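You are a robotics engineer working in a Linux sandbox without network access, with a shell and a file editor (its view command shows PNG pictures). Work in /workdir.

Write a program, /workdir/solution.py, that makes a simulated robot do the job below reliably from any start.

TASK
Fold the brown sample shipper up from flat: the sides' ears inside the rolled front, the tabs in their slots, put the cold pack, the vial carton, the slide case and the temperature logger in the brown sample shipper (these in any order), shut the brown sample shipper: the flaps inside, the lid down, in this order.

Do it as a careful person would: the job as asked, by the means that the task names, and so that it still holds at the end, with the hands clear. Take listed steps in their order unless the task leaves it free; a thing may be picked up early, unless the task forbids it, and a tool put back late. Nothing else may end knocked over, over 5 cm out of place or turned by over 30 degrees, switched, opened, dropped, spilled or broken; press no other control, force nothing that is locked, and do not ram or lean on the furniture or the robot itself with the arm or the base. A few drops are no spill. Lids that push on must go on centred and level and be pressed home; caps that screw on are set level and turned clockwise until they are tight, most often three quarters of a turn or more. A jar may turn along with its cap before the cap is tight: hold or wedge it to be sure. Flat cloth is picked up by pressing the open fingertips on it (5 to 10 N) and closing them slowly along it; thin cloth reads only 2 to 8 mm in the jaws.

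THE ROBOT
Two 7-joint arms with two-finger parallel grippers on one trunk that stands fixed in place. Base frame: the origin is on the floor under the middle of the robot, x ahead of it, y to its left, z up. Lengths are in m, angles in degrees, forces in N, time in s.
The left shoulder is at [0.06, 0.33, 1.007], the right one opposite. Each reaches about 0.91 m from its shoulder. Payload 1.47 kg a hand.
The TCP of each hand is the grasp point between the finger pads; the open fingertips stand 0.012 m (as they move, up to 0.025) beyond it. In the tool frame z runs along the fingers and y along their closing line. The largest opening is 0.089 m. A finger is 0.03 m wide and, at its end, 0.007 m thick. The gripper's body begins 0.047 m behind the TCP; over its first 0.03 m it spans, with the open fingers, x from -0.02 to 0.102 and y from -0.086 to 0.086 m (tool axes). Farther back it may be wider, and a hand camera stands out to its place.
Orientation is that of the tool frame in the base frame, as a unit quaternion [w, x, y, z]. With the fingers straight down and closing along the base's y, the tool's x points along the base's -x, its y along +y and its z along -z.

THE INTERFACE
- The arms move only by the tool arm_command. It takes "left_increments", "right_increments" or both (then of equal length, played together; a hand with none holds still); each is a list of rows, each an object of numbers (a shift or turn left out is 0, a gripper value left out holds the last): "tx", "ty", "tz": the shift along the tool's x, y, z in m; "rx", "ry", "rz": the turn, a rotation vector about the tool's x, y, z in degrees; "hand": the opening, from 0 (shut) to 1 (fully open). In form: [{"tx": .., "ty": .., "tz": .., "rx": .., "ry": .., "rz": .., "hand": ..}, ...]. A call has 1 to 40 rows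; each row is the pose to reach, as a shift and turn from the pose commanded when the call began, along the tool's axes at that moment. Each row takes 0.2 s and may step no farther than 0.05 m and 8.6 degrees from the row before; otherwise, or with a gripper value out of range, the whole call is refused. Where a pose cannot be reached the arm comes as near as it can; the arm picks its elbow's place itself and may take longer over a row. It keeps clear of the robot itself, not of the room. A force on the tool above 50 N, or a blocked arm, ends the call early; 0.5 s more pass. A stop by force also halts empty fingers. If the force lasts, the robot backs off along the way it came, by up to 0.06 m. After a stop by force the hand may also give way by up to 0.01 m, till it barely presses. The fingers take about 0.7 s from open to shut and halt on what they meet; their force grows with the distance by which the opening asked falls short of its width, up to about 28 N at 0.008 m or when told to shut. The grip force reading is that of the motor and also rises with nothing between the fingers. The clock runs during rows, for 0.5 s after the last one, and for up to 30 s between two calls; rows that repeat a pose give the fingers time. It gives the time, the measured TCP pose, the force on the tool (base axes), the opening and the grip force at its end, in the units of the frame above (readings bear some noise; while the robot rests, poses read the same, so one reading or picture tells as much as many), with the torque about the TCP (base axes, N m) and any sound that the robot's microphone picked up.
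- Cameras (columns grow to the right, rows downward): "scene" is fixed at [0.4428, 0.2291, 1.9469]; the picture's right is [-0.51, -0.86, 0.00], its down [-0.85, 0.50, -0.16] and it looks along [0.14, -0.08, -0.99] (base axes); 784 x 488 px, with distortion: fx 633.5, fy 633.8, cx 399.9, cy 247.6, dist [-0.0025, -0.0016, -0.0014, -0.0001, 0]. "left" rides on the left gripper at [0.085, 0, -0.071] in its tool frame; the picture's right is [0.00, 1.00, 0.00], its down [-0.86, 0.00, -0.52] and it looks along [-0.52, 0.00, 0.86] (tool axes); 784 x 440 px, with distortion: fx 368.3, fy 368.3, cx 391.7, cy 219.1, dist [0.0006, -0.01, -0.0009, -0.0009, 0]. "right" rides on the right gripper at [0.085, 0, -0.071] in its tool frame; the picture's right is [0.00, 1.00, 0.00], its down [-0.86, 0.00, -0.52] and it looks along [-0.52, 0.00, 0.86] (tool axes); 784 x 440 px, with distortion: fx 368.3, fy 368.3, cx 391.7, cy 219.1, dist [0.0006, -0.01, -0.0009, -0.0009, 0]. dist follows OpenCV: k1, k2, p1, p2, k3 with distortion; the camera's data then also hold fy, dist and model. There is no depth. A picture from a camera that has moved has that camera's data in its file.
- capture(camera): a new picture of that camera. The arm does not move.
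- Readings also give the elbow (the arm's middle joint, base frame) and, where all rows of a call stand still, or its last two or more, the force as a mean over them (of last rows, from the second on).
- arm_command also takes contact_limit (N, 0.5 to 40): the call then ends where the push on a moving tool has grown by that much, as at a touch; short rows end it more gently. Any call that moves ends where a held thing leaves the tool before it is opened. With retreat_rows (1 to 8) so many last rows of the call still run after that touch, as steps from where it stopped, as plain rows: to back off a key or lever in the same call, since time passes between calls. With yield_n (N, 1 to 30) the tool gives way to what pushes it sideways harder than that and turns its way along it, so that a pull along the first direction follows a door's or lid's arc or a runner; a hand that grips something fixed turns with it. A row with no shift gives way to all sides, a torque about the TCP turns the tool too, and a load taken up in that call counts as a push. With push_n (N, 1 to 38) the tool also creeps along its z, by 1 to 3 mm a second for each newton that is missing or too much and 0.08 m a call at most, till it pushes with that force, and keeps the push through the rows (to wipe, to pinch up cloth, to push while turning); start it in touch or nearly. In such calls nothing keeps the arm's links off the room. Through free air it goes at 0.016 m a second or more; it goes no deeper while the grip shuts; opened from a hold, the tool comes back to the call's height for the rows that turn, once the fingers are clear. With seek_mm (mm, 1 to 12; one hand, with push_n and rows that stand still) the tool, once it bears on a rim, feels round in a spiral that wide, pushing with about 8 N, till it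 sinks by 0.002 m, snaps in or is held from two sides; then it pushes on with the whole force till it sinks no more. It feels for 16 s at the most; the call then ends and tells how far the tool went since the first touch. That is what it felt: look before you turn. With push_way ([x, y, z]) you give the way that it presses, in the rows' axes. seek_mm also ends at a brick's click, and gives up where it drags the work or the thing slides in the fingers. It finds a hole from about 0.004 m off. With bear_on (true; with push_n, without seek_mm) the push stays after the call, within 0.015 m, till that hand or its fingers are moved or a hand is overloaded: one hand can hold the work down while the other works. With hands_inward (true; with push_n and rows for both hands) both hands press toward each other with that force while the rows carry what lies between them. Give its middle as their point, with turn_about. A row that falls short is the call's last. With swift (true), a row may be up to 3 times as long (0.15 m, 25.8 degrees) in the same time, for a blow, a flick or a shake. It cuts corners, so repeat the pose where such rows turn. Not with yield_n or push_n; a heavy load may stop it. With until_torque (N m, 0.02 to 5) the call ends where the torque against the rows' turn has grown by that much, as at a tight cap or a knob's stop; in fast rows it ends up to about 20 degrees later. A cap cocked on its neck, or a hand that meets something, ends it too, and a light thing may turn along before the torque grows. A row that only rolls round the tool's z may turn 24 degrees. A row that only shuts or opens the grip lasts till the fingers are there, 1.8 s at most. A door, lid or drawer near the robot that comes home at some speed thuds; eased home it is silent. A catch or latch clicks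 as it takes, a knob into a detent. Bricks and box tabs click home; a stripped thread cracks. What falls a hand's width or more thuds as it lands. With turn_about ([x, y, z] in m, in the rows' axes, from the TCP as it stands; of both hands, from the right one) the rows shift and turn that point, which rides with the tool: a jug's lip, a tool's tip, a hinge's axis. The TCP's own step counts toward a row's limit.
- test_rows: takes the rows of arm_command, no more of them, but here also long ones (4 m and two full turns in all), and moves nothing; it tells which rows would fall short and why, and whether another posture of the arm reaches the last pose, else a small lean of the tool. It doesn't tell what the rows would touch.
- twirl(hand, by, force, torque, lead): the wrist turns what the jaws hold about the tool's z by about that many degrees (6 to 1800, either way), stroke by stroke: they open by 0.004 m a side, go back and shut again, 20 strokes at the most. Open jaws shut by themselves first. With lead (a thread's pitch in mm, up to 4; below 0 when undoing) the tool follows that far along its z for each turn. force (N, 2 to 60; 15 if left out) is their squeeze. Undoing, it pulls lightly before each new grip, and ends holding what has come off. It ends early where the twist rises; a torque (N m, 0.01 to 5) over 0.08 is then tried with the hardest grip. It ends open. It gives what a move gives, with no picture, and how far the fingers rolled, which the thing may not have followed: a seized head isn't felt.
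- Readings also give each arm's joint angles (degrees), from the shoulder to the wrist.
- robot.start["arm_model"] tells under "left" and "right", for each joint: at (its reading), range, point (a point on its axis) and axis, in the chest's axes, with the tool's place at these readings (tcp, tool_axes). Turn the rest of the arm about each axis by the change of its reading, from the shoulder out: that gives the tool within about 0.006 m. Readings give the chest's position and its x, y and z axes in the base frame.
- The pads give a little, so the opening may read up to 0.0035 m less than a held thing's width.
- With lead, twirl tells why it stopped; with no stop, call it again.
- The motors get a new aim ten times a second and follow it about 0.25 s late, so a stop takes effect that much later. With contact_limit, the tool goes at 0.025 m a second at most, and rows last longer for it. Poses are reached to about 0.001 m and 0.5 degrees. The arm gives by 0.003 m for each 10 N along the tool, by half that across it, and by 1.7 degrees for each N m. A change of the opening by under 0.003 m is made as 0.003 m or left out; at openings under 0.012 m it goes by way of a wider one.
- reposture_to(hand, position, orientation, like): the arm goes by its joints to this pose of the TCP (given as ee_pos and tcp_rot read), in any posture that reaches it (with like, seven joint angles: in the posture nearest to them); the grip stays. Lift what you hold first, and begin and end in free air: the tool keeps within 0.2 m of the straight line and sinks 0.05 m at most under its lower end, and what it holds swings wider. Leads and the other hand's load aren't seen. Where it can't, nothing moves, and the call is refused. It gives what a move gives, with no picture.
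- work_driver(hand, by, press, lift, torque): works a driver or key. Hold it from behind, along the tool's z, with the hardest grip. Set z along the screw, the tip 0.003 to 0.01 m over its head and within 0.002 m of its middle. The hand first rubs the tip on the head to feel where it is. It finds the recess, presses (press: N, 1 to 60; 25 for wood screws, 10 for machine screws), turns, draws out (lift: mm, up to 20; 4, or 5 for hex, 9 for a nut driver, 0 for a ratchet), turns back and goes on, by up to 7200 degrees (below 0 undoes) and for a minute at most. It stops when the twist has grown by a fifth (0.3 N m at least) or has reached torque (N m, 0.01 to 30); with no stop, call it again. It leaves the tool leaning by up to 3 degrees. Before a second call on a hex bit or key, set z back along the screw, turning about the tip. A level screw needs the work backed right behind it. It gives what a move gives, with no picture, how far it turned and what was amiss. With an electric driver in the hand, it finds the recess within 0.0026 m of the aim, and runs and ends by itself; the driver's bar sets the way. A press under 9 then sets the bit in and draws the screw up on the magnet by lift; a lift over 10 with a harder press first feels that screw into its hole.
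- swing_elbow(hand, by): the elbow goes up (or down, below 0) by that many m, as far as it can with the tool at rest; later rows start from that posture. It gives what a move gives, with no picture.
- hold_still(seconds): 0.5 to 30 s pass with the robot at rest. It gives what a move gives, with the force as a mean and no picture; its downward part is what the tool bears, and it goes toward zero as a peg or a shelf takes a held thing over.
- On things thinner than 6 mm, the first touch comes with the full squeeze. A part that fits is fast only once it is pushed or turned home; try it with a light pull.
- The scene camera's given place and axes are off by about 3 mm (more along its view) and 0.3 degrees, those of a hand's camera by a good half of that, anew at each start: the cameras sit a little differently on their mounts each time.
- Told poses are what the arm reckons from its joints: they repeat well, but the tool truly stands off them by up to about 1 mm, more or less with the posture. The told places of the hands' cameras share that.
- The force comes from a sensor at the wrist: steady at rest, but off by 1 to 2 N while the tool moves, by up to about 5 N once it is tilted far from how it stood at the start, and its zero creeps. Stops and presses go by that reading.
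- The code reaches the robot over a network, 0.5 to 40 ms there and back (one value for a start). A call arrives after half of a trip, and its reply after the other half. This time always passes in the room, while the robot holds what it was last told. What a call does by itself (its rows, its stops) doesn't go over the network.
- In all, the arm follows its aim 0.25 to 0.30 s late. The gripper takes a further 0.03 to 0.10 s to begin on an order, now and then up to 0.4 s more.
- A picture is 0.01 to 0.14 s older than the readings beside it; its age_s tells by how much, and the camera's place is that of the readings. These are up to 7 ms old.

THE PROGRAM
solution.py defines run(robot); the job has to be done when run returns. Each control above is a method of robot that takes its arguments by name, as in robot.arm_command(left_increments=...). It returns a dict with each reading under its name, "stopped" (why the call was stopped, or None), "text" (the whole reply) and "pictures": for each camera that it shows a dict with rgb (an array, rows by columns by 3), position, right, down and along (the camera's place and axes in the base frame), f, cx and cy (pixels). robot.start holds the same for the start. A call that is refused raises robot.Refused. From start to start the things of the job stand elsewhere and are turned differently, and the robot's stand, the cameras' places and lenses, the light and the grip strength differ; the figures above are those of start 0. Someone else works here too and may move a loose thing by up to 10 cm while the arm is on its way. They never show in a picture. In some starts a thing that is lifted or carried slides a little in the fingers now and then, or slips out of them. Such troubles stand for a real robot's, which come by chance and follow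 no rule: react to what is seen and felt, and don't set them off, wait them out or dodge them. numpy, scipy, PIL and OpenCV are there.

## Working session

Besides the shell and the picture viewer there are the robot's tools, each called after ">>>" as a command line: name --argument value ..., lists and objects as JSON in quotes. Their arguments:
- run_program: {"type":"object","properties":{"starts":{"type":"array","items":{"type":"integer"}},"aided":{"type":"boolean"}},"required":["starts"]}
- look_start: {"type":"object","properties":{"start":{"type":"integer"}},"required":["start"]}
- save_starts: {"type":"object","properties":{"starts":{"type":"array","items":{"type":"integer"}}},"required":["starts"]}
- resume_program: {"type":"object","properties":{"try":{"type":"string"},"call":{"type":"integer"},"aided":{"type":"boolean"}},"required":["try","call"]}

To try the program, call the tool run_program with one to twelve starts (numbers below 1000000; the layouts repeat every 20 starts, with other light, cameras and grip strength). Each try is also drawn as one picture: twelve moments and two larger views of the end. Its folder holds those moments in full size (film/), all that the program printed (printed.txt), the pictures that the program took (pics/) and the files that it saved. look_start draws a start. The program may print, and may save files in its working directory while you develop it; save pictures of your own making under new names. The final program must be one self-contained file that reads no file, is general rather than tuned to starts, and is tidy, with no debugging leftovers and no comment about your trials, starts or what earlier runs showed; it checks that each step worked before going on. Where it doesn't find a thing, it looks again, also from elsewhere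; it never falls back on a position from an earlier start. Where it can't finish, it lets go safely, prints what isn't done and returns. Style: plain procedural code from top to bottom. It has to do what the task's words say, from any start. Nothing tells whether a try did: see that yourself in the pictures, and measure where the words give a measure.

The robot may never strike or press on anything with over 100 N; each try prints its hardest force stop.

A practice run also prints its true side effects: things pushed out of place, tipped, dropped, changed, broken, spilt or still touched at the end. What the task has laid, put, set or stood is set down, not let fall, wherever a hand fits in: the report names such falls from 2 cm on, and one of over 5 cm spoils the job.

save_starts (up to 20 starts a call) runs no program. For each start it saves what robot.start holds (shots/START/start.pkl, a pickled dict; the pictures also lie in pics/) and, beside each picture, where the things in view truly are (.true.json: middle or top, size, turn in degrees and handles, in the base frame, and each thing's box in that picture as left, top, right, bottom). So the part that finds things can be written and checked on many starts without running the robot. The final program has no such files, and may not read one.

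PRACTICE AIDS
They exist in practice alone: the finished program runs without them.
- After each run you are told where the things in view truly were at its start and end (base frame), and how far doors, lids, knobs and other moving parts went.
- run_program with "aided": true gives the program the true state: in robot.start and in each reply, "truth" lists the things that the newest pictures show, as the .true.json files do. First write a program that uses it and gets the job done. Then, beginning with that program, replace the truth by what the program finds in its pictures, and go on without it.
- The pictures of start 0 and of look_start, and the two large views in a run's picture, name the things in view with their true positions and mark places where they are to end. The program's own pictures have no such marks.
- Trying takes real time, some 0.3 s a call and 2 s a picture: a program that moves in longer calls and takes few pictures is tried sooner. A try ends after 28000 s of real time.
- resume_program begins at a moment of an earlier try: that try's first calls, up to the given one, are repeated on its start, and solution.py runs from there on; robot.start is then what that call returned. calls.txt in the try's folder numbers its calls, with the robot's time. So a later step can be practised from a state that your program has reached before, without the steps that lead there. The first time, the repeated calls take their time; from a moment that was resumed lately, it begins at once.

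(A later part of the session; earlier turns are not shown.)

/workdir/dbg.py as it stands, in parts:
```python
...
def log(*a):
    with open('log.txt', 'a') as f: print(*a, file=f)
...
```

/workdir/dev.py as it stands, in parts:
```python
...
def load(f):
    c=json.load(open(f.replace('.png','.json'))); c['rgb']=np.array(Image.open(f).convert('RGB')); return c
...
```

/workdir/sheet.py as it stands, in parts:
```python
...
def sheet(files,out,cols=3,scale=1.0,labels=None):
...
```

```bash
cd /workdir; cat fold.py
```

```text
def press(hand, way, newtons, zero):
    """Bears down along way until the tool feels that much from below."""
    for _ in range(6):
        missing = newtons - (force(hand)[2] - zero)
        if missing < 1.5:
            return
        move({hand: shifted(hand, way * min(0.5 * missing + 0.5, 8))}, step=4)


def hold(hand, u, v, away, lean, newtons, high=130):
    """Presses the shipper on the table with the shut fingertips, the hand leaning along away."""
    R = axes(-W * cosd(lean) - unit(away) * sind(lean), -unit(away))
    move({hand: [in_reach(hand, pose((u, v, high), R, NOSE, 0)), pose((u, v, 8), R, NOSE)]})
    zero = force(hand)[2]
    if not move({hand: pose((u, v, -3), R, NOSE)}, contact_limit=3):
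        raise Trouble('the holding hand met nothing')
    press(hand, -W + 0.25 * toward_shoulder(hand, vec(u, v, 0)), newtons, zero)
    st('hold')  #DBG


def let_go(hand, up=60):
    p, R = measured(hand)
    move({hand: (p + 3 * Z, R, None)}, step=8)
    move({hand: in_reach(hand, (p + up * Z, R, None))})


def edge_pose(panel, d, w):
    """The shut hand with its narrow face d out from a panel's crease and its tip w above the table."""
    return pose(panel['hinge'] + panel['out'] * d + W * w, panel['R'], panel['nose'], 0)


def edge_place(hand, panel):
    p = where(hand, panel['nose']) - panel['hinge']
    return p @ panel['out'], p[2]


def flat_panel(u, v, out, width, R=None, rise=None, gap=6):
    """A panel that lies flat, with the hand's orientation and the corner of the fingertips that meets its edge."""
    R = axes(-W, out) if R is None else R
    nose = TIP + vec(-15 * np.sign(R[:, 0] @ out), -5 * np.sign(np.round(R[2, 1], 2)), 0)
    return {'hinge': vec(u, v, 0), 'out': out, 'width': width, 'R': R, 'nose': nose, 'rise': rise or 0.42 * width, 'start': width + gap}


def lift_edge(hand, panel, newtons=17):
    """Presses on a flat panel's edge and carries it up, so that the crease keeps a bend."""
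    holder, out, width, start = OTHER[hand], panel['out'], panel['width'], panel['start']
    outward = -out @ toward_shoulder(hand, panel['hinge'] + out * width)
    for attempt in range(4):
        move({hand: [edge_pose(panel, start, 30), edge_pose(panel, start, 4)]})
        zero = force(hand)
        w = 0
        while w > -4 and force(hand)[2] - zero[2] < 2.5 and edge_place(hand, panel)[1] > -1.5:
            w -= 2
            move({hand: edge_pose(panel, start, w)}, step=3)
        floor = edge_place(hand, panel)[1]
        if floor < -1.5:
            w, floor = w - floor - 0.3, -0.3
            move({hand: edge_pose(panel, start, w)})
        panel['floor'], d, push, braced, more = floor, width + 2, 0, 0, 4
        for _ in range(8):
            brace = max(0, min(12, 3 + 0.6 * push) - braced)
            d, w, braced = d - more, w - 0.4 * more * max(0, outward), braced + brace
            move({hand: edge_pose(panel, d, w), holder: shifted(holder, out * brace)}, step=2.5)
            felt, (edge, high) = force(hand) - zero, edge_place(hand, panel)
            push = felt @ out
            st('push', round(d, 1), round(w, 1), round(edge, 1), round(high, 1), round(floor, 1))  #DBG
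            more = np.clip((newtons + 1 - push) * 0.5 + 0.1 * felt[2] * max(0, -outward), 0, 5)
            w += np.clip(floor - high + 0.4 * (felt[2] - 3), -2, 3)
            if (push > newtons - 2 and felt[2] < 5) or edge < width - 12:
                break
        for step in range(10):
            a = np.degrees(np.arcsin(max(0, high - floor) / width))
            ahead = a + (5 if step == 0 else 8)
            d -= width * (cosd(a) - cosd(ahead)) + np.clip((newtons - push) * 0.5, -1, 3)
            w += width * (sind(ahead) - sind(a))
            move({hand: edge_pose(panel, d, w)}, step=4)
            push = (force(hand) - zero) @ out
            st('lift', round(edge_place(hand, panel)[1], 1))  #DBG
            if push < 3:
                break
            edge, high = edge_place(hand, panel)
            edge += width - np.sqrt(width ** 2 - (high - floor) ** 2)
            if high - floor > panel['rise']:
                wait(1.5)
                break
        panel['hinge'] = panel['hinge'] + out * (edge - width)
        move({hand: edge_pose(panel, start + 3, 25), holder: shifted(holder, out * -0.6 * braced)})
        if push >= 3:
            return
    raise Trouble('a panel slips off the finger')


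def crease(hand, panel, angle, dwell, aside=0):
    """Raises a flat panel by its edge and folds it over by angle, while the other hand holds the card."""
    width, start = panel['width'], panel['start']

    def arc(a):
        s, c, push = sind(a), cosd(a), np.interp(a, [20, 60], [6, 3])
        if a <= 90:
            d, w = width * c + 1.5 * s - push, 1.5 + width * s - 1.5 * c - np.interp(a, [50, 85], [7, 10])
        else:
            d, w = (width - 9) * c + (1.5 - push) * s, 1.5 + (width - 9) * s - (1.5 - push) * c
        return clear(d, w, np.interp(a, [45, 90], [0, 1]))

    def clear(d, w, part=1):
        p, R, gap = edge_pose(panel, d, w)
        return p + S['turn'] @ V * aside * part, R, gap

    move({hand: in_reach(hand, edge_pose(panel, start + 1, 70))})
    for attempt in range(3):
        lift_edge(hand, panel)
        move({hand: edge_pose(panel, start + 2, max(panel['floor'], 0) + 1)})
        st('free')  #DBG
        zero = force(hand)
        move({hand: arc(10)}, step=4)
        st('in')  #DBG
        move({hand: [arc(a) for a in (18, 27, 36, 45)]})
        st('45', S['reading'][hand + '_elbow'])  #DBG
        if (force(hand) - zero) @ panel['out'] > 2:
            break
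        move({hand: edge_pose(panel, start + 3, 45)})
    else:
        raise Trouble('a panel does not come up')
    move({hand: [arc(a) for a in np.linspace(45, angle, 11)[1:]]})
    st('max', np.array(edge_place(hand, panel)))  #DBG
    if dwell:
        wait(dwell)
    back = start - width / 2 - 4
    move({hand: [arc(a) for a in (120, 95) if a < angle] + [clear(back, width + 2), in_reach(hand, clear(back, 95))]})
    st('rest')  #DBG


def bend_ear(hand, su, sv, camera):
    """Swings an ear of a raised side in and far past its place, so that it rests square."""
    up, inward, along = vec(su * sind(12), 0, cosd(12)), vec(-su * cosd(12), 0, sind(12)), sv * V
    root = vec(su * 76.5, sv * 88.3, 1.5) + 13 * up
    R = axes(-W, camera)
    R = lean_for_reach(hand, [root + vec(su * u, sv * v, 30) for u, v in ((30, 35), (-30, 25), (-45, -15), (-20, -40))], R, toward_shoulder(hand, root)) @ R
    outline = np.array([(x, y * side, z) for x in (-15, 15) for side in (-1, 1) for y, z in ((5, 0), (12, -7), (13, -18))]) @ R.T

    def arc(a, r=33, high=0):
        normal = inward * cosd(a) - along * sind(a)
        return pose(root + r * (along * cosd(a) + inward * sind(a)) - normal * (1.5 + max(outline @ normal)) + W * (high + max(0, -5 - min(outline[:, 2]))), R, TIP, 0)

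    move({hand: [in_reach(hand, arc(-20, 38, 80)), arc(-20, 38, 45), arc(-20, 38, 4)]})
    move({hand: [arc(a) for a in (0, 20, 40, 60, 80, 100, 115, 130, 145, 157, 168)]})
    st('ear')  #DBG
    wait(3)
    move({hand: [arc(140), arc(110), arc(75), arc(65, 38), arc(65, 38, 70)]})
    st('ear rest')  #DBG


def chain(a, b, c, s):
    """The point (v, w) on the inner wall's outside, s from its crease, at these angles of the front's creases."""
    v = -91.5 - 45 * cosd(a) - 6.8 * cosd(a + b) - s * cosd(a + b + c) - 1.5 * sind(a + b + c)
    w = 1.5 + 45 * sind(a) + 6.8 * sind(a + b) + s * sind(a + b + c) - 1.5 * cosd(a + b + c)
    return v, w


def slant_for(point):
    """The least lean toward the robot, about the shipper's length, with which the right hand reaches a point."""
    return next((a for a in range(0, 30, 2) if stretch('right', *pose(point, rot(V, -a) @ axes(-W, U))[:2]) < FULL_REACH - 5), 30)


def curl_front(u):
    """Folds the inner wall up and then the front wall, so that both keep a bend."""
    R = rot(V, -slant_for((u, -100, 65))) @ axes(-W, -V)
    inner = flat_panel(u, -143.3, -V, 44.7 if 20 < abs(u) < 62 else 42.2, R, rise=29)
    crease('right', inner, 135, 1)
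    crease('right', flat_panel(u, inner['hinge'][1] + 51.8, -V, 53.3, R, rise=26, gap=30), 80, 3)


def square_sides():
    """Draws both sides upright with the left fingers on the back ears, and holds the shipper down by them."""
    R = axes(-W, V)

    def tips(w, gap):
        return pose((0, 87, w), R, (0, 0, tip_z(gap)), gap)

    move({'left': [tips(110, 89), tips(57, 89)]})
    zero = force('left')[2]
    for w, gap in ((50, 89), (47, 82), (44, 75), (41, 69), (38, 63)):
        move({'left': tips(w, gap)})
        st('sq', w, opening('left'))  #DBG
    press('left', -W, 12, zero)
    st('sq')  #DBG


def roll_front():
    """Stands the front wall up, rolls the inner wall over the ears and pinches it against the front wall."""
    slant = slant_for((0, -70, 60))

    def finger(v, w, lean, gap):
        return pose((0, v, w), rot(U, lean) @ rot(V, -slant) @ axes(-W, U), (-15 if slant else 0, -gap / 2, tip_z(gap)), gap)

    move({'right': [in_reach('right', finger(-160, 100, 30, 40)), finger(-148, 50, 30, 40)]})
    for a, b, c, s, lean in ((35, 6, 70, 10, 30), (50, 6, 72, 10, 30), (65, 8, 74, 11, 30), (78, 10, 76, 13, 30), (88, 12, 78, 18, 30), (90, 15, 80, 31, 28), (90, 30, 82, 32, 22), (90, 42, 86, 32, 16), (90, 52, 92, 33, 8), (90, 60, 98, 37, 0)):
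        v, w = chain(a, b, c, s)
        move({'right': finger(v, w, lean, (v + 93.5) / cosd(lean) if a == 90 else 39)}, step=6, turn=4)
        st('roll', a, b, c, opening('right'), S['reading']['right_gripper_force'])  #DBG
        if force('right')[2] > 18:
            raise Trouble('the inner wall jams')
    move({'right': finger(-72, 10, 0, 22)})
    move({'right': finger(-85, 10, 0, 0)})
    st('g', opening('right'), S['reading']['right_gripper_force'])  #DBG
    return slant


def seat_tabs(slant):
    """Presses on the rolled front with the left hand while the right one works the tabs into their slots."""
    let_go('left', 50)
    air('left', ((-30, 170, 130), V), ((-30, 170, 130), -U))
    R, corner = rot(U, -10) @ rot(V, -max(30, 28 + slant)) @ axes(-W, -U), TIP + vec(15, 0, 0)
    move({'left': [pose((-75, 0, 120), R, corner), pose((-64, -70, 75), R, corner), pose((-62, -85.5, 58), R, corner)]})
    zero, S['clicks'] = force('left')[2], 0
    for newtons in (24, 30, 34):
        move({'right': shifted('right', (0, 0, 0), 10)})
        press('left', -W, newtons, zero)
        st('pressed', where('left', corner))  #DBG
        move({'right': shifted('right', (0, 0, 0), 0)})
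        st('shut', where('left', corner), opening('right'))  #DBG
        move({'right': shifted('right', (0, 0, 0), 12)})
        st('light', where('left', corner), opening('right'), S['clicks'])  #DBG
        if S['clicks'] >= 2:
            break
    p, R = measured('left')
    move({'left': (p - 60 * R[:, 2], R, None)})
    move({'right': shifted('right', (0, 0, 0), 36)})
    move({'right': shifted('right', (0, 20, 0), 80)})
    let_go('right', 100)
    st('up')  #DBG
    if S['clicks'] < 2:
        raise Trouble('the tabs did not click home')


def fold_shipper():
    if S['turn'][1, 0] > -sind(10):
        air('left', ((110, 200, 130), -U))
        hold('right', -30, 20, -V, 40, 27); boxset()
        crease('left', flat_panel(76.5, 42, U, 44.5, rot(U, -30) @ axes(-W, -U)), 142, 4, 25); boxset()
        air('left', ((110, 200, 130), -U), ((-130, 200, 130), -U))
        let_go('right', 70)
    else:
        air('right', ((110, -120, 130), -U))
        hold('left', -30, 62, V, 40, 27); boxset()
        crease('right', flat_panel(76.5, 42, U, 44.5, rot(U, 30) @ axes(-W, -U)), 142, 4, -25); boxset()
        air('right', ((110, -150, 130), -U))
        let_go('left', 70)
        air('left', ((-130, 200, 130), -U))
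    boxset(); mark('near side')
    hold('right', 25, -40, -V, 40, 27, high=75); boxset()
    crease('left', flat_panel(-76.5, -35, -U, 44.5), 142, 4, 30); boxset()
    air('left', ((-100, 190, 130), -U), ((-100, 190, 130), V))
    bend_ear('left', -1, 1, V)
    bend_ear('left', 1, 1, V)
    air('left', ((0, 170, 170), V), ((0, 170, 170), -V))
    let_go('right', 100)
    air('right', ((40, -200, 160), -V)); boxset(); mark('front ears')
    hold('left', 0, 35, V, 30, 27); boxset()
    bend_ear('right', 1, -1, -V)
    air('right', ((0, -170, 130), -V))
    bend_ear('right', -1, -1, -V); boxset(); mark('curl')
    curl_front(free_spot()); boxset()
    let_go('left', 110); boxset(); mark('roll')
    square_sides(); boxset()
    seat_tabs(roll_front())
```

```bash
cd /workdir; cat load.py lid.py
```

```text
ITEMS = {
    'cold pack': {'size': (75, 45, 17), 'place': (-27, 35)},
    'vial carton': {'size': (52, 36, 22), 'place': (32, 46)},
    'slide case': {'size': (82, 30, 17), 'place': (32, -28)},
    'temperature logger': {'size': (60, 32, 16), 'place': (-30, -39)},
}


def park(hand):
    """Takes a hand up and back, out of the other's way."""
    p, R = S['aim'][hand]
    side = 1 if hand == 'left' else -1
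    rest = vec(290, 320 * side, 1130)
    if np.linalg.norm(p - rest) > 5:
        move({hand: [in_reach(hand, (vec(p[0], p[1], max(p[2], 1000)), R, None)), (rest, rot(Z, 80 * side) @ DOWN, None)]})


def grip_pose(name, centre, along, lean, gap, high=0):
    """The pose that holds an item by its long sides, with the hand's top leaning away from the camera's side."""
    R = rot(np.cross(along, W), lean) @ axes(-W, along)
    point = centre + W * (5 + 15 * abs(sind(lean)) + high) + along * 5 * sind(lean)
    return pose(point, R, (0, 0, tip_z(ITEMS[name]['size'][1])), gap)


def wrist_room(hand, R):
    """How many degrees this orientation is from the ends of the wrist's range."""
    yaw = lean_and_yaw(hand, R)[1] * (1 if hand == 'left' else -1)
    return min(yaw, 315 - yaw)


def plan_grip(name, centre, along, goal):
    """The hand, the least lean and the camera's side at both ends that reach an item and its goal."""
    plans = []
    for hand in OTHER:
        for lean in range(-15, 31, 5):
            for here in (along, -along):
                for there in (V, -V):
                    ends = [grip_pose(name, point, way, lean, 0, high) for point, way, high in ((centre, here, 10), (goal, there, 60))]
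                    far = max(stretch(hand, p, R) for p, R, _ in ends)
                    if far < FULL_REACH and all(wrist_room(hand, R) > 0 for _, R, _ in ends):
                        yaws = [lean_and_yaw(hand, R)[1] for _, R, _ in ends]
                        cost = abs(lean) + 0.03 * (np.ptp(yaws) + np.abs(yaws).max()) + 4 * (hand == 'left') + 0.3 * max(0, far - REACH)
                        plans.append((cost, hand, lean, here, there))
    return min(plans, key=lambda plan: plan[0])[1:] if plans else None


def load_item(name):
    length, width, height = ITEMS[name]['size']
    goal = vec(*ITEMS[name]['place'], 3)
    centre, along = find_item(name)
    hand, lean, here, there = plan_grip(name, centre, along, goal)
    log(name, hand, lean)  #DBG
    park(OTHER[hand])

    def at(point, way, high, gap=None):
        return in_reach(hand, grip_pose(name, point, way, lean, gap, high), FULL_REACH)

    move({hand: [at(centre, here, 90, width + 12), at(centre, here, 30)]})
    move({hand: at(centre, here, 0)}, step=15)
    move({hand: at(centre, here, 0, width - 9)})
    st('grip', opening(hand))  #DBG
    move({hand: [at(centre, here, 10), at(centre, here, 65), at(goal, there, 60), at(goal, there, 12)]}, carrying=True)
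    move({hand: at(goal, there, -4)}, carrying=True, contact_limit=3)
    st('down', opening(hand), where(hand, vec(0, 0, tip_z(width))))  #DBG
    move({hand: shifted(hand, (0, 0, 0), width + 6)})
    move({hand: at(goal, there, 70)}, step=20)
    st('put', to_box(np.array(TR[name]['centre']) * 1000), TR[name]['yaw'])  #DBG


def side_pose(side, v, high, gap, tilt=0):
    """The right fingers astride a side; tilt turns them with the shipper about its front edge."""
    R = rot(U, 30) @ axes(-W, -V)
    return pose(vec(0, -93, 0) + rot(U, tilt) @ (vec(76.5 * side, 93 + v, 28) - high * R[:, 2]), rot(U, tilt) @ R, (0, 0, tip_z(3)), gap)


def take_side(side, v):
    move({'right': [in_reach('right', side_pose(side, v, 100, 26)), side_pose(side, v, 35, 26), side_pose(side, v, 0, 26)]})
    move({'right': side_pose(side, v, 0, 0)})
    st('side', opening('right'))  #DBG


def slide_shipper():
    """Draws the shipper to the right, square to the robot, where both hands have room at the lid."""
    take_side(-1, 0)
    S['origin'], S['turn'] = vec(S['origin'][0], max(S['origin'][1] - 300, -100), TABLE), np.eye(3)
    move({'right': side_pose(-1, 0, 0, 0)}, step=15, turn=2)
    move({'right': side_pose(-1, 0, 0, 26)})
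    move({'right': in_reach('right', side_pose(-1, 0, 70, 26))})
    st('slid')  #DBG


def lid_axes(a):
    """The lid's hinge, its direction and its outer normal when it has swung by a from flat."""
    wall = min(90, max(0.6 * a, a - 11))
    return vec(0, 91.5 + 45 * cosd(wall), 1.5 + 45 * sind(wall)), vec(0, cosd(a), sind(a)), vec(0, sind(a), -cosd(a))


def lid_pose(a):
    """The shut left fingers behind the lid."""
    hinge, along, normal = lid_axes(a)
    R = rot(U, -42) @ axes(-W, -V)
    if a < 50:
        return pose(hinge + 173 * along + 1.5 * normal, R, TIP + vec(15, 0, -22), 0)
    return pose(hinge + 151 * along + normal * (1.5 + 15 * abs(R[:, 0] @ normal)), R, TIP, 0)


def straddle_pose(a, edge, depth, push=0):
    """One left finger on the lid, the other beside its near wing: edge out from the middle and depth under the lid."""
    hinge, along, normal = lid_axes(a)
    lean = np.degrees(np.arcsin((depth + 1.5) / OPEN))
    R = rot(U, max(-46, a - 180)) @ rot(V, -lean) @ axes(-W, -V)
    point = hinge + 136 * along + (OPEN * cosd(lean) - edge) * U + normal * (1.5 + 15 * abs(R[:, 0] @ normal) - push)
    return pose(point, R, (0, np.sign(R[0, 1]) * OPEN / 2, tip_z(OPEN)), OPEN)


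def far_wing_pose(a, edge, depth):
    """The shut right fingers beside the far wing: edge out from the middle and depth under the lid."""
    hinge, along, normal = lid_axes(a)
    R = rot(V, 3) @ axes(-W, U)
    R = lean_for_reach('right', [vec(120, -20, 130)], R, -V) @ R
    deepest = min(R @ vec(0, y * side, z) @ normal for side in (-1, 1) for y, z in ((5, 0), (12, -7)))
    return pose(hinge + 138 * along + edge * U - normal * (depth + deepest), R, NOSE, 0)


def raise_lid():
    take_side(1, 15)
    R = rot(U, -40) @ axes(-W, -V)
    move({'left': [pose((0, 360, 120), R, TIP, 0), pose((0, 345, 13), R, TIP, 0)]})
    move({'right': side_pose(1, 15, 0, 0, 7)}, step=6, turn=2)
    st('tilt', TR['brown sample shipper lid flap']['centre'])  #DBG
    move({'left': pose((0, 295, 13), R, TIP, 0)}, step=15)
    move({'right': side_pose(1, 15, 0, 0), 'left': lid_pose(12)}, step=6, turn=2)
    move({'right': side_pose(1, 15, 0, 16)})
    move({'right': side_pose(1, -45, 0, 16)}, step=20)
    move({'right': side_pose(1, -45, 0, 0)})
    st('regrip')  #DBG
    move({'left': [lid_pose(a) for a in (20, 30, 40, 49, 60, 70, 80, 90, 100)]}, step=20)
    move({'left': [straddle_pose(105, 110, -1.5), straddle_pose(110, 110, -1.5), straddle_pose(120, 105, 35), straddle_pose(134, 105, 35)]}, step=15)
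    st('lid')  #DBG
    wait(3)
    move({'right': side_pose(1, -45, 0, 20)})
    move({'right': side_pose(1, -45, 40, 20)}, step=15)
    move({'right': [shifted('right', (65, -10, 10), 0), far_wing_pose(134, 125, 35), far_wing_pose(134, 105, 35)]})
    st('free')  #DBG


def tuck_wings():
    def both(a, edge, depth, squeeze):
        return {'left': straddle_pose(a, edge - 3 - squeeze, depth), 'right': far_wing_pose(a, edge - squeeze, depth)}

    for fold, squeeze in ((46, 0), (57, 0.5), (68, 1), (79, 2), (90, 3)):
        move(both(134, 71.5 + 37 * cosd(fold) + 1.5 * sind(fold), 6 + 37 * sind(fold), squeeze), step=3)
        st('fold', fold)  #DBG
    for a in (140, 146, 152, 158):
        move(both(a, 73, 43, 3), step=8)
        st('lower', a)  #DBG
    move(both(158, 88, 43, 0), step=5)
    st('off')  #DBG
    move({'right': in_reach('right', shifted('right', (15, 0, 60)))})
    park('right')


def press_lid():
    for a in (163, 168, 172, 176, 180):
        move({'left': straddle_pose(a, 92, 15)}, step=6)
        st('lid', a)  #DBG
    for push in (3, 6):
        move({'left': straddle_pose(180, 92, 15, push)})
        st('push', push)  #DBG
    wait(4)
    let_go('left', 100)
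    park('left')
```

```bash
cd /workdir; cat j1.py dbg.py build.py dev.py
```

```text
def air(hand, *goals):
    move({hand: [in_reach(hand, pose(point, axes(-W, camera), gap=0)) for point, camera in goals]})
def find_item(name):
    park('left'); park('right')
    cap('scene'); t = TR[name]
    return to_box(np.array(t['centre']) * 1000) * (1, 1, 0), S['turn'].T @ rot(Z, t['yaw']) @ X
def mark(tag):
    log('=====', tag, S['reading']['t'])
def free_spot():
    def room(u):
        pts = np.array([(u + du, v, 0) for du in (-13, 0, 13) for v in (-188, -200, -213, -226)]); best = 99
        for name in ITEMS:
            t = TR[name]; q = np.abs((np.array([to_base(p) for p in pts]) - np.array(t['centre']) * 1000) @ rot(Z, t['yaw']))[:, :2] - np.array(ITEMS[name]['size'][:2]) / 2
            best = min(best, np.linalg.norm(np.maximum(q, 0), axis=1).min())
        return best
    log('room', [(u, round(room(u))) for u in (0, -15, 15, -32, 32, -42, 42, -52, 52, -69, 69)])
    return max((0, -15, 15, -32, 32, -42, 42, -52, 52, -69, 69), key=lambda u: min(room(u), 10) - 0.02 * abs(u))
def load_job():
    mark('load'); park('left'); park('right'); cap('scene'); boxset()
    for name in ITEMS:
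        try: load_item(name)
        except TypeError: log('NO PLAN', name)
def wings_job():
    mark('slide'); park('left'); cap('scene'); boxset()
    slide_shipper(); boxset()
    hold('right', 25, 215, -V, 40, 29); boxset()
    air('left', ((-130, 260, 200), -U))
    crease('left', flat_panel(-71.5, 235, -U, 37), 96, 0); boxset()
    air('left', ((-50, 330, 130), -U), ((110, 330, 130), -U))
    let_go('right', 20); boxset(); mark('far wing')
    hold('right', -15, 195, -V, 40, 29, high=20); boxset()
    crease('left', flat_panel(71.5, 220, U, 37, rot(U, -30) @ axes(-W, -U)), 96, 0, 20); boxset()
    air('left', ((0, 380, 130), V)); mark('flap')
    crease('left', flat_panel(0, 309.5, V, 36), 170, 5)
    let_go('right', 100)
def lid_job():
    mark('lid'); cap('scene'); boxset()
    raise_lid(); tuck_wings(); press_lid()
    cap('scene'); st('free'); wait(10); cap('scene'); st('free')
def job():
    park('left'); park('right'); fold_shipper(); load_job(); wings_job(); lid_job()
import json
np.set_printoptions(precision=1, suppress=True, linewidth=200)
SHORT = {'left side':'LS','right side':'RS','left front ear':'LFe','right front ear':'RFe','left back ear':'LBe','right back ear':'RBe','front wall':'FW','wall top':'WT','inner wall':'IW','back wall':'BW','lid':'LID','left lid wing':'LW','right lid wing':'RW','lid flap':'FL'}
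TR = {}
def log(*a):
    with open('log.txt', 'a') as f: print(*a, file=f)
def note(r):
    t = r.get('truth')
    if t:
        for th in (t['things'] if isinstance(t, dict) else t): TR[th['name']] = dict(th, t=r.get('t', -1))
def heard(r, ways, options):
    note(r)
    known = ('stopped', 'text', 't', 'pictures', 'truth', 'chest position', 'chest axes')
    extra = {k: r[k] for k in r if k not in known and not k.startswith(('left_', 'right_')) and 'joints allow' not in k}
    if extra and not all(k.startswith('stopped in row') for k in extra): log('   EXTRA', r['t'], extra)
    if r['stopped'] and 'contact_limit' not in options: log('   STOP', r['stopped'])
    with open('log.jsonl', 'a') as f:
        f.write(json.dumps({k: r[k] for k in r if k.startswith(('left_', 'right_')) or k == 't'} | {'aim_' + h: [S['aim'][h][0].tolist(), S['aim'][h][1].tolist()] for h in OTHER}) + '\n')
def st(*tag):
    now = S['reading']['t']
    a = {n[21:]: t for n, t in TR.items() if 'shipper' in n and 'now' in t}
    t = TR.get('brown sample shipper')
    d = (np.round(to_box(np.array(t['centre']) * 1000)), round(t['yaw'] - np.degrees(np.arctan2(S['turn'][1, 0], S['turn'][0, 0])), 1), t['tilt']) if t else ()
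    old = S.setdefault('shown', {})
    new = {k: round(a[k]['now']) for k in SHORT if k in a and (abs(a[k]['now'] - old.get(k, 0)) > 1.5 or tag == ('end',))}
    old.update(new)
    short = lambda v: '(' + ' '.join('%.0f' % x for x in v) + ')'
    log('%5.1f' % now, *tag, 'L' + short(force('left')), 'R' + short(force('right')), ' '.join('%s=%d%s' % (SHORT[k], new[k], '' if a[k]['t'] >= now - 0.01 else '?') for k in new), *(('|', short(d[0][:2]), d[1], d[2] or '') if d and (np.abs(d[0][:2]).max() > 1.5 or abs(d[1]) > 1.2 or d[2]) else ()))
def boxset():
    t = TR['brown sample shipper']
    S['origin'] = vec(t['centre'][0] * 1000, t['centre'][1] * 1000, TABLE); S['turn'] = rot(Z, t['yaw'])
def cap(c):
    r = S['robot'].capture(camera=c); note(r); return r['pictures'][c]
def begin(robot):
    S['robot'] = robot; S['reading'] = robot.start; S['aim'] = {h: measured(h) for h in OTHER}; note(robot.start)
    if 'brown sample shipper' not in TR: cap('scene')
    boxset()
def run(robot):
    begin(robot)
    try: job()
    except Trouble as e:
        print('FAIL', e); log('FAIL', e, [(k, S['reading'][k]) for k in S['reading'] if 'joint a' in k or 'reach' in k or 'ee_pos' in k])
    cap('left'); cap('right'); cap('scene'); st('end')
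import sys
open('solution.py','w').write(''.join(open(f).read() for f in ['core.py','dbg.py']+sys.argv[1:]))
import numpy as np, cv2, json, pickle
from PIL import Image
def load(f):
    c=json.load(open(f.replace('.png','.json'))); c['rgb']=np.array(Image.open(f).convert('RGB')); return c
def project(c,P):
    d=np.asarray(P,float)-np.array(c['position'])
    z=d@np.array(c['along']); x=d@np.array(c['right'])/z; y=d@np.array(c['down'])/z
    k1,k2,p1,p2,k3=c.get('dist',[0]*5); r2=x*x+y*y; r2=np.minimum(r2,4); g=1+k1*r2+k2*r2*r2+k3*r2**3
    u=x*g+2*p1*x*y+p2*(r2+2*x*x); v=y*g+p1*(r2+2*y*y)+2*p2*x*y
    u=np.where(z>0.01,u,1e3)
    return np.stack([c['f']*u+c['cx'],c.get('fy',c['f'])*v+c['cy']],-1)
def ortho(c,o,yaw,z,ur,vr,res):
    # rows: u (box x) downward; columns: v (box y) to the right
    u=np.arange(ur[0],ur[1],res); v=np.arange(vr[0],vr[1],res)
    U,V=np.meshgrid(u,v,indexing='ij'); a=np.radians(yaw)
    P=np.stack([o[0]+U*np.cos(a)-V*np.sin(a),o[1]+U*np.sin(a)+V*np.cos(a),np.full(U.shape,z)],-1)
    px=project(c,P).astype(np.float32)
    return cv2.remap(c['rgb'],px[...,0],px[...,1],cv2.INTER_CUBIC)
def grid(im,ur,vr,res,stepm=0.02):
    im=im.copy()
    for u in np.arange(np.ceil(ur[0]/stepm)*stepm,ur[1],stepm):
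        r=int(round((u-ur[0])/res)); im[r:r+1,::4]=(0,0,255); cv2.putText(im,'%d'%round(u*1000),(2,r-2),0,0.4,(255,255,0))
    for v in np.arange(np.ceil(vr[0]/stepm)*stepm,vr[1],stepm):
        r=int(round((v-vr[0])/res)); im[::4,r:r+1]=(0,0,255); cv2.putText(im,'%d'%round(v*1000),(r+2,12),0,0.4,(255,255,0))
    return im
def truth(i):
    T={}
    for c in ['scene','left','right']:
        for t in json.load(open(f'shots/{i}/pics/000_{c}.true.json'))['things']: T[t['name']]=t
    return T
def start(i): return pickle.load(open(f'shots/{i}/start.pkl','rb'))
```

View /workdir/shots/0/pics/000_scene.png

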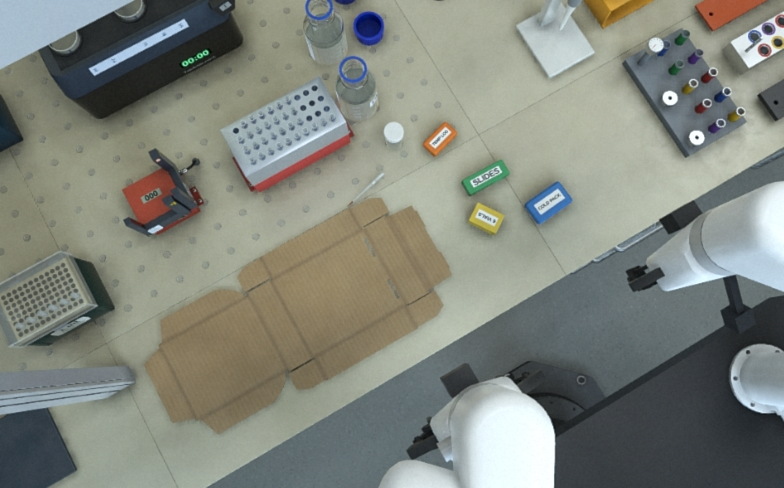

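```bash
cd /workdir; ls runs/045_start11 runs/045_start11/pics | head -60; cat runs/045_start11/log.txt | grep -v "push\|lift" | head -150; cat sheet.py
```

```text
runs/045_start11:
calls.txt
film
film.png
log.jsonl
log.txt
pics
printed.txt
solution.py

runs/045_start11/pics:
000_left.json
000_left.png
000_right.json
000_right.png
000_scene.json
000_scene.png
201_scene.json
201_scene.png
202_scene.json
202_scene.png
212_scene.json
212_scene.png
222_scene.json
222_scene.png
231_scene.json
231_scene.png
239_scene.json
239_scene.png
320_scene.json
320_scene.png
361_scene.json
361_scene.png
363_scene.json
363_scene.png
364_left.json
364_left.png
365_right.json
365_right.png
366_scene.json
366_scene.png
 16.4 hold L(0 0 0) R(-2 -3 27) 
 31.1 free L(-0 0 0) R(-5 -1 26) RS=9
 32.5 in L(10 -2 2) R(-6 -1 27) RS=12
 33.8 45 [0.16, 0.5151, 1.2171] L(8 -1 1) R(-6 -1 27) RS=45
 36.4 max [-26.6  26.6] L(3 -1 8) R(-6 -1 26) RS=136 RFe=-2 RBe=-2 | (-0 2) 1.0 
 43.2 rest L(0 0 0) R(-5 -1 26) RS=79 | (-0 2) 1.0 
===== near side 48.0
 53.7 hold L(0 0 0) R(-3 -2 27) 
 70.9 free L(-0 0 0) R(1 -2 26) LS=10 | (2 0) 0.0 
 72.3 in L(-11 -0 1) R(2 -1 25)  | (2 0) 0.0 
 73.6 45 [0.0292, 0.4359, 1.2828] L(-9 0 0) R(2 -1 25) LS=43 | (2 0) -1.0 
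 76.2 max [-27.6  26.9] L(-5 -1 7) R(3 1 24) LS=137 LFe=-4 LBe=-4 | (4 1) -1.0 
 82.2 rest L(0 0 0) R(3 1 24) LS=79 LFe=0 LBe=-1 | (4 1) -1.0 
 95.3 ear L(0 1 0) R(3 1 24) LS=73 LBe=163
100.5 ear rest L(0 1 0) R(3 1 24) LBe=92
105.6 ear L(-1 1 0) R(3 1 24) RS=72 RBe=160
110.8 ear rest L(0 -0 0) R(3 1 24) RBe=91
===== front ears 124.2
129.6 hold L(-7 -2 28) R(-0 -0 0) 
134.3 ear L(-6 -1 28) R(-1 -0 0) RFe=162
140.3 ear rest L(-6 -1 28) R(0 0 -0) RFe=92
146.9 ear L(-5 -1 27) R(0 -0 -0) LFe=162
152.2 ear rest L(-5 -1 26) R(-0 0 0) LFe=92
===== curl 152.2
room [(0, 0), (-15, 0), (15, 0), (-32, 0), (32, 0), (-42, 0), (42, 0), (-52, 0), (52, 0), (-69, 16), (69, 0)]
168.4 free L(1 -2 23) R(-0 0 0) WT=1 IW=18
169.7 in L(1 -2 23) R(-1 -4 2) 
171.1 45 [0.0081, -0.3289, 1.2999] L(1 -1 24) R(1 -4 1) FW=6 WT=7 IW=31
173.6 max [-22.8  23.6] L(1 -1 24) R(-0 -4 2) FW=4 WT=12 IW=126
176.7 rest L(1 -1 24) R(-0 0 0) FW=1 WT=1 IW=67
193.3 free L(2 -3 22) R(-0 0 0) FW=14 WT=1 IW=67
195.8 in L(1 2 23) R(-3 -11 3) FW=12 IW=79 | (1 3) -2.0 
197.2 45 [0.0429, -0.309, 1.3029] L(1 1 23) R(0 -3 -1) FW=48 IW=68 | (1 3) -2.0 
199.7 max [ 7.8 44.9] L(1 1 23) R(1 -2 0) FW=82 | (1 3) -2.0 
204.4 rest L(1 2 22) R(-0 0 0) FW=43 | (1 3) -2.0 
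===== roll 206.7
213.0 sq 50 88.8 L(1 1 1) R(0 -0 -0) 
214.1 sq 47 78.0 L(-0 1 3) R(-0 -0 -0) LS=79 RS=79
215.5 sq 44 74.1 L(0 0 4) R(-0 -0 -0) LS=82 RS=82
216.7 sq 41 66.4 L(-0 1 4) R(0 0 -0) LS=87 RS=87
218.0 sq 38 61.6 L(0 0 4) R(0 -0 -0) LS=91 RS=91
222.8 sq L(0 1 12) R(-0 -0 -0) 
227.6 roll 35 6 70 40.0 0.1 L(1 1 10) R(-0 -2 2) IW=71
229.6 roll 50 6 72 40.0 0.1 L(0 1 10) R(1 -1 1) FW=57
230.7 roll 65 8 74 40.0 0.0 L(0 0 10) R(-0 -1 1) FW=71
231.8 roll 78 10 76 40.0 0.1 L(0 0 10) R(1 -2 1) FW=84 IW=73
233.0 roll 88 12 78 40.0 0.0 L(0 1 10) R(1 -1 1) FW=90 WT=4 IW=80
234.1 roll 90 15 80 40.0 0.1 L(0 0 10) R(-0 -0 1) IW=92
235.1 roll 90 30 82 40.0 0.3 L(0 -0 10) R(0 0 1) FW=87 WT=6 IW=105
236.0 roll 90 42 86 32.300000000000004 0.9 L(0 0 10) R(0 -0 3) FW=90 IW=118
   STOP stopped in row 2 (right hand): the held thing left the tool; the commanded pose is now the measured one
238.6 roll 90 52 92 27.2 2.6 L(0 0 12) R(0 -2 3) WT=8 IW=131
   STOP stopped in row 2 (right hand): the held thing left the tool; the commanded pose is now the measured one
240.7 roll 90 60 98 22.8 4.2 L(1 0 11) R(-1 -3 7) LFe=90 RFe=90 IW=141
242.7 g 18.1 20.8 L(1 1 10) R(-1 -3 10) WT=26 IW=135
259.6 pressed [-61.9 -87.8  50.5] L(-5 10 26) R(1 -4 2) WT=60 IW=119 BW=-2 | (-0 2) 1.0 2
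260.5 shut [-61.7 -87.5  50.5] 9.700000000000001 L(-5 11 26) R(1 -4 2)  | (-0 2) 1.0 1
262.6 light [-61.1 -89.4  49.8] 12.7 0 L(-6 4 23) R(1 -0 0) WT=70 IW=106 | (-0 2) 1.0 3
264.5 pressed [-60.6 -89.3  49.7] L(-6 9 30) R(2 -1 -0)  | (-0 1) 1.0 2
265.5 shut [-60.5 -88.8  49.6] 9.700000000000001 L(-6 10 30) R(1 -5 1) IW=109 | (-0 1) 1.0 1
   EXTRA 267.6 {'heard': 'click, click'}
267.6 light [-60.1 -90.7  48.3] 12.5 2 L(-4 4 26) R(-0 -0 -0) LS=89 RS=89 WT=86 IW=95 | (-0 1) 1.0 3
272.2 up L(0 1 -0) R(-1 0 -0) WT=84 BW=0 | (-3 1) 1.0 
===== load 272.2
cold pack right 0
283.9 grip 44.8 L(0 1 0) R(-0 0 -0) 
288.6 down 44.8 [-27.2  35.6   8.6] L(-0 1 -0) R(-1 0 0) 
290.9 put [-27.8  35.3  11. ] -96.0 L(-0 1 -0) R(-1 -0 0) 
vial carton right 0
299.9 grip 36.0 L(-0 1 0) R(-0 0 0) 
304.3 down 36.0 [32.3 45.5  7.4] L(0 1 -0) R(0 0 1) 
306.6 put [31.3 46.5 14. ] -96.0 L(0 1 -0) R(-0 0 -0) 
slide case right 0
315.1 grip 30.0 L(0 1 -0) R(0 0 -0) 
319.3 down 30.0 [ 31.8 -27.8   7.5] L(0 1 0) R(-0 -0 0) 
321.6 put [ 31.  -26.9  11. ] -96.0 L(0 1 -0) R(-0 0 -1) 
temperature logger right 0
330.0 grip 32.300000000000004 L(0 1 -0) R(-0 0 0) 
334.7 down 32.099999999999994 [-29.6 -38.6   7.8] L(1 1 -0) R(0 0 0) 
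337.0 put [-30.2 -38.4  11. ] -96.0 L(1 1 -0) R(0 0 -1) 
===== slide 337.0
344.1 side 2.8 L(0 1 -0) R(0 0 -0) 
349.9 slid L(0 0 -0) R(0 1 -0) 
359.1 hold L(1 0 -0) R(-2 -2 27) 
378.1 free L(1 0 -0) R(-1 -3 28) LW=8
379.5 in L(-14 1 7) R(1 -2 25) 
380.8 45 [-0.0342, 0.4089, 1.278] L(-11 2 0) R(4 -0 24) LW=36 | (-1 0) -2.0 
383.4 max [-2.6 29.2] L(-5 -1 2) R(4 -0 25) LW=93 | (-1 1) -2.0 
384.7 rest L(0 1 0) R(4 -1 24) LW=45 | (-1 1) -2.0 
===== far wing 389.5
393.9 hold L(0 1 -0) R(-4 -3 30) 
410.1 free L(0 1 -0) R(-7 -2 30) RW=14 | (2 1) 1.0 
411.4 in L(9 -3 1) R(-7 -2 31) RW=17 | (2 1) 1.0 
412.8 45 [0.169, 0.477, 1.2418] L(6 -0 -2) R(-7 -2 30) RW=47 | (2 1) 1.0 
415.3 max [-1.1 30.3] L(6 -2 -0) R(-7 -2 30) RW=96 | (2 1) 1.0 
416.7 rest L(0 1 0) R(-7 -2 30) RW=47 | (2 1) 1.0 
===== flap 424.2
437.0 free L(0 1 -0) R(-7 -6 32) FL=11
438.3 in L(-0 15 3) R(-8 -7 32) 
439.7 45 [-0.0042, 0.352, 1.2968] L(-1 10 4) R(-7 -6 32) FL=45
442.2 max [-27.4   6.7] L(1 1 2) R(-7 -6 32) FL=172
449.3 rest L(0 1 0) R(-6 -5 30) FL=101
===== lid 451.6
458.6 side 3.2 L(1 1 -0) R(0 1 -0)  | (-2 -0) 0.0 
465.9 tilt [0.37, 0.207, 0.906] L(1 1 -0) R(1 0 -1) BW=-2 | (-1 -1) 0.0 7
471.9 regrip L(0 1 -1) R(1 0 -0) LID=6 | (-2 -1) 0.0 
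479.9 lid L(1 1 -0) R(0 -0 0) LID=42 | (-2 -2) 0.0 
489.1 free L(1 1 -0) R(-0 0 0)  | (-2 -1) 0.0 
490.4 fold 46 L(-3 1 1) R(2 -1 -1)  | (1 -4) 0.0 
491.6 fold 57 L(-3 2 1) R(3 -1 0) LW=52 RW=62 | (2 -4) 0.0 
492.7 fold 68 L(-3 2 1) R(4 -1 -0) LW=59 RW=76 | (4 -3) 1.0 
493.9 fold 79 L(-4 1 0) R(4 -1 -0) LW=66 RW=92 | (7 -4) 0.0 
495.0 fold 90 L(-8 4 0) R(9 -3 -1) LW=90 | (1 -3) -2.0 
495.9 lower 140 L(-7 5 1) R(8 -4 -0) LID=48 LW=93 | (1 -3) -2.0 
496.9 lower 146 L(-8 4 1) R(8 -3 -0) LID=54 | (0 -2) -1.0 
497.8 lower 152 L(-6 3 -0) R(8 -3 0) LID=61 LW=95 | (0 -2) -1.0 
498.8 lower 158 L(-6 3 0) R(8 -2 0) LID=67 | (-1 -2) 0.0 
500.3 off L(0 0 -0) R(0 -0 0) LW=87 RW=87 | (0 -2) 0.0 
505.8 lid 163 L(-0 1 1) R(0 -0 0) LID=72 | (1 -5) 0.0 
506.7 lid 168 L(0 1 1) R(0 -0 0) LID=77 | (0 -6) 0.0 
507.7 lid 172 L(0 1 0) R(0 -0 0) LID=81 | (0 -6) 0.0 
508.6 lid 176 L(0 1 2) R(0 -0 0) LID=85 | (0 -6) 0.0 
509.6 lid 180 L(0 1 2) R(1 0 0) LID=89 | (0 -6) 0.0 
520.6 free L(1 0 -0) R(0 0 0)  | (0 -7) 0.0 
531.1 free L(1 0 -0) R(0 0 0)  | (0 -7) 0.0 
531.1 end L(1 0 -0) R(0 0 0) LS=89? RS=89? LFe=90? RFe=90? LBe=91? RBe=90? FW=89? WT=83? IW=96? BW=-2? LID=91? LW=88? RW=87? FL=101? | (0 -7) 0.0 
import sys
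from PIL import Image, ImageDraw
def sheet(files,out,cols=3,scale=1.0,labels=None):
    ims=[Image.open(f).convert('RGB') if isinstance(f,str) else Image.fromarray(f) for f in files]
    w=int(max(i.width for i in ims)*scale); h=int(max(i.height for i in ims)*scale)
    rows=(len(ims)+cols-1)//cols
    S=Image.new('RGB',(w*cols,h*rows))
    for k,i in enumerate(ims):
        i=i.resize((int(i.width*scale),int(i.height*scale)),Image.LANCZOS)
        ImageDraw.Draw(i).text((3,3),labels[k] if labels else (files[k] if isinstance(files[k],str) else str(k)),fill=(255,255,0))
        S.paste(i,((k%cols)*w,(k//cols)*h))
    S.save(out)
if __name__=='__main__':
    sheet(sys.argv[4:],sys.argv[1],int(sys.argv[2]),float(sys.argv[3]))
```

```bash
cd /workdir; cat > t1.py <<'E'
from dev import *
from sheet import sheet
ims=[]
for f,box in (('shots/0/pics/000_scene.png',(330,170,470,310)),('shots/2/pics/000_scene.png',(380,200,520,340)),('runs/045_start11/pics/201_scene.png',(400,250,540,390))):
    c=load(f); rgb=c['rgb']; L=np.log(cv2.GaussianBlur(rgb.astype(np.float32),(0,0),0.7)+12); ch=np.dstack([L[...,0]-L[...,1],L[...,1]-L[...,2]])
    x0,y0,x1,y1=box
    ims.append(cv2.resize(rgb[y0:y1,x0:x1],None,fx=3.5,fy=3.5,interpolation=cv2.INTER_NEAREST))
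    s=np.clip((ch.sum(-1))*400,0,255).astype(np.uint8)
    ims.append(cv2.resize(np.dstack([s]*3)[y0:y1,x0:x1],None,fx=3.5,fy=3.5,interpolation=cv2.INTER_NEAREST))
sheet([ims[i] for i in (0,2,4,1,3,5)],'v/a.png',3,1)
E
python3 t1.py
```

```text
(no output)
```

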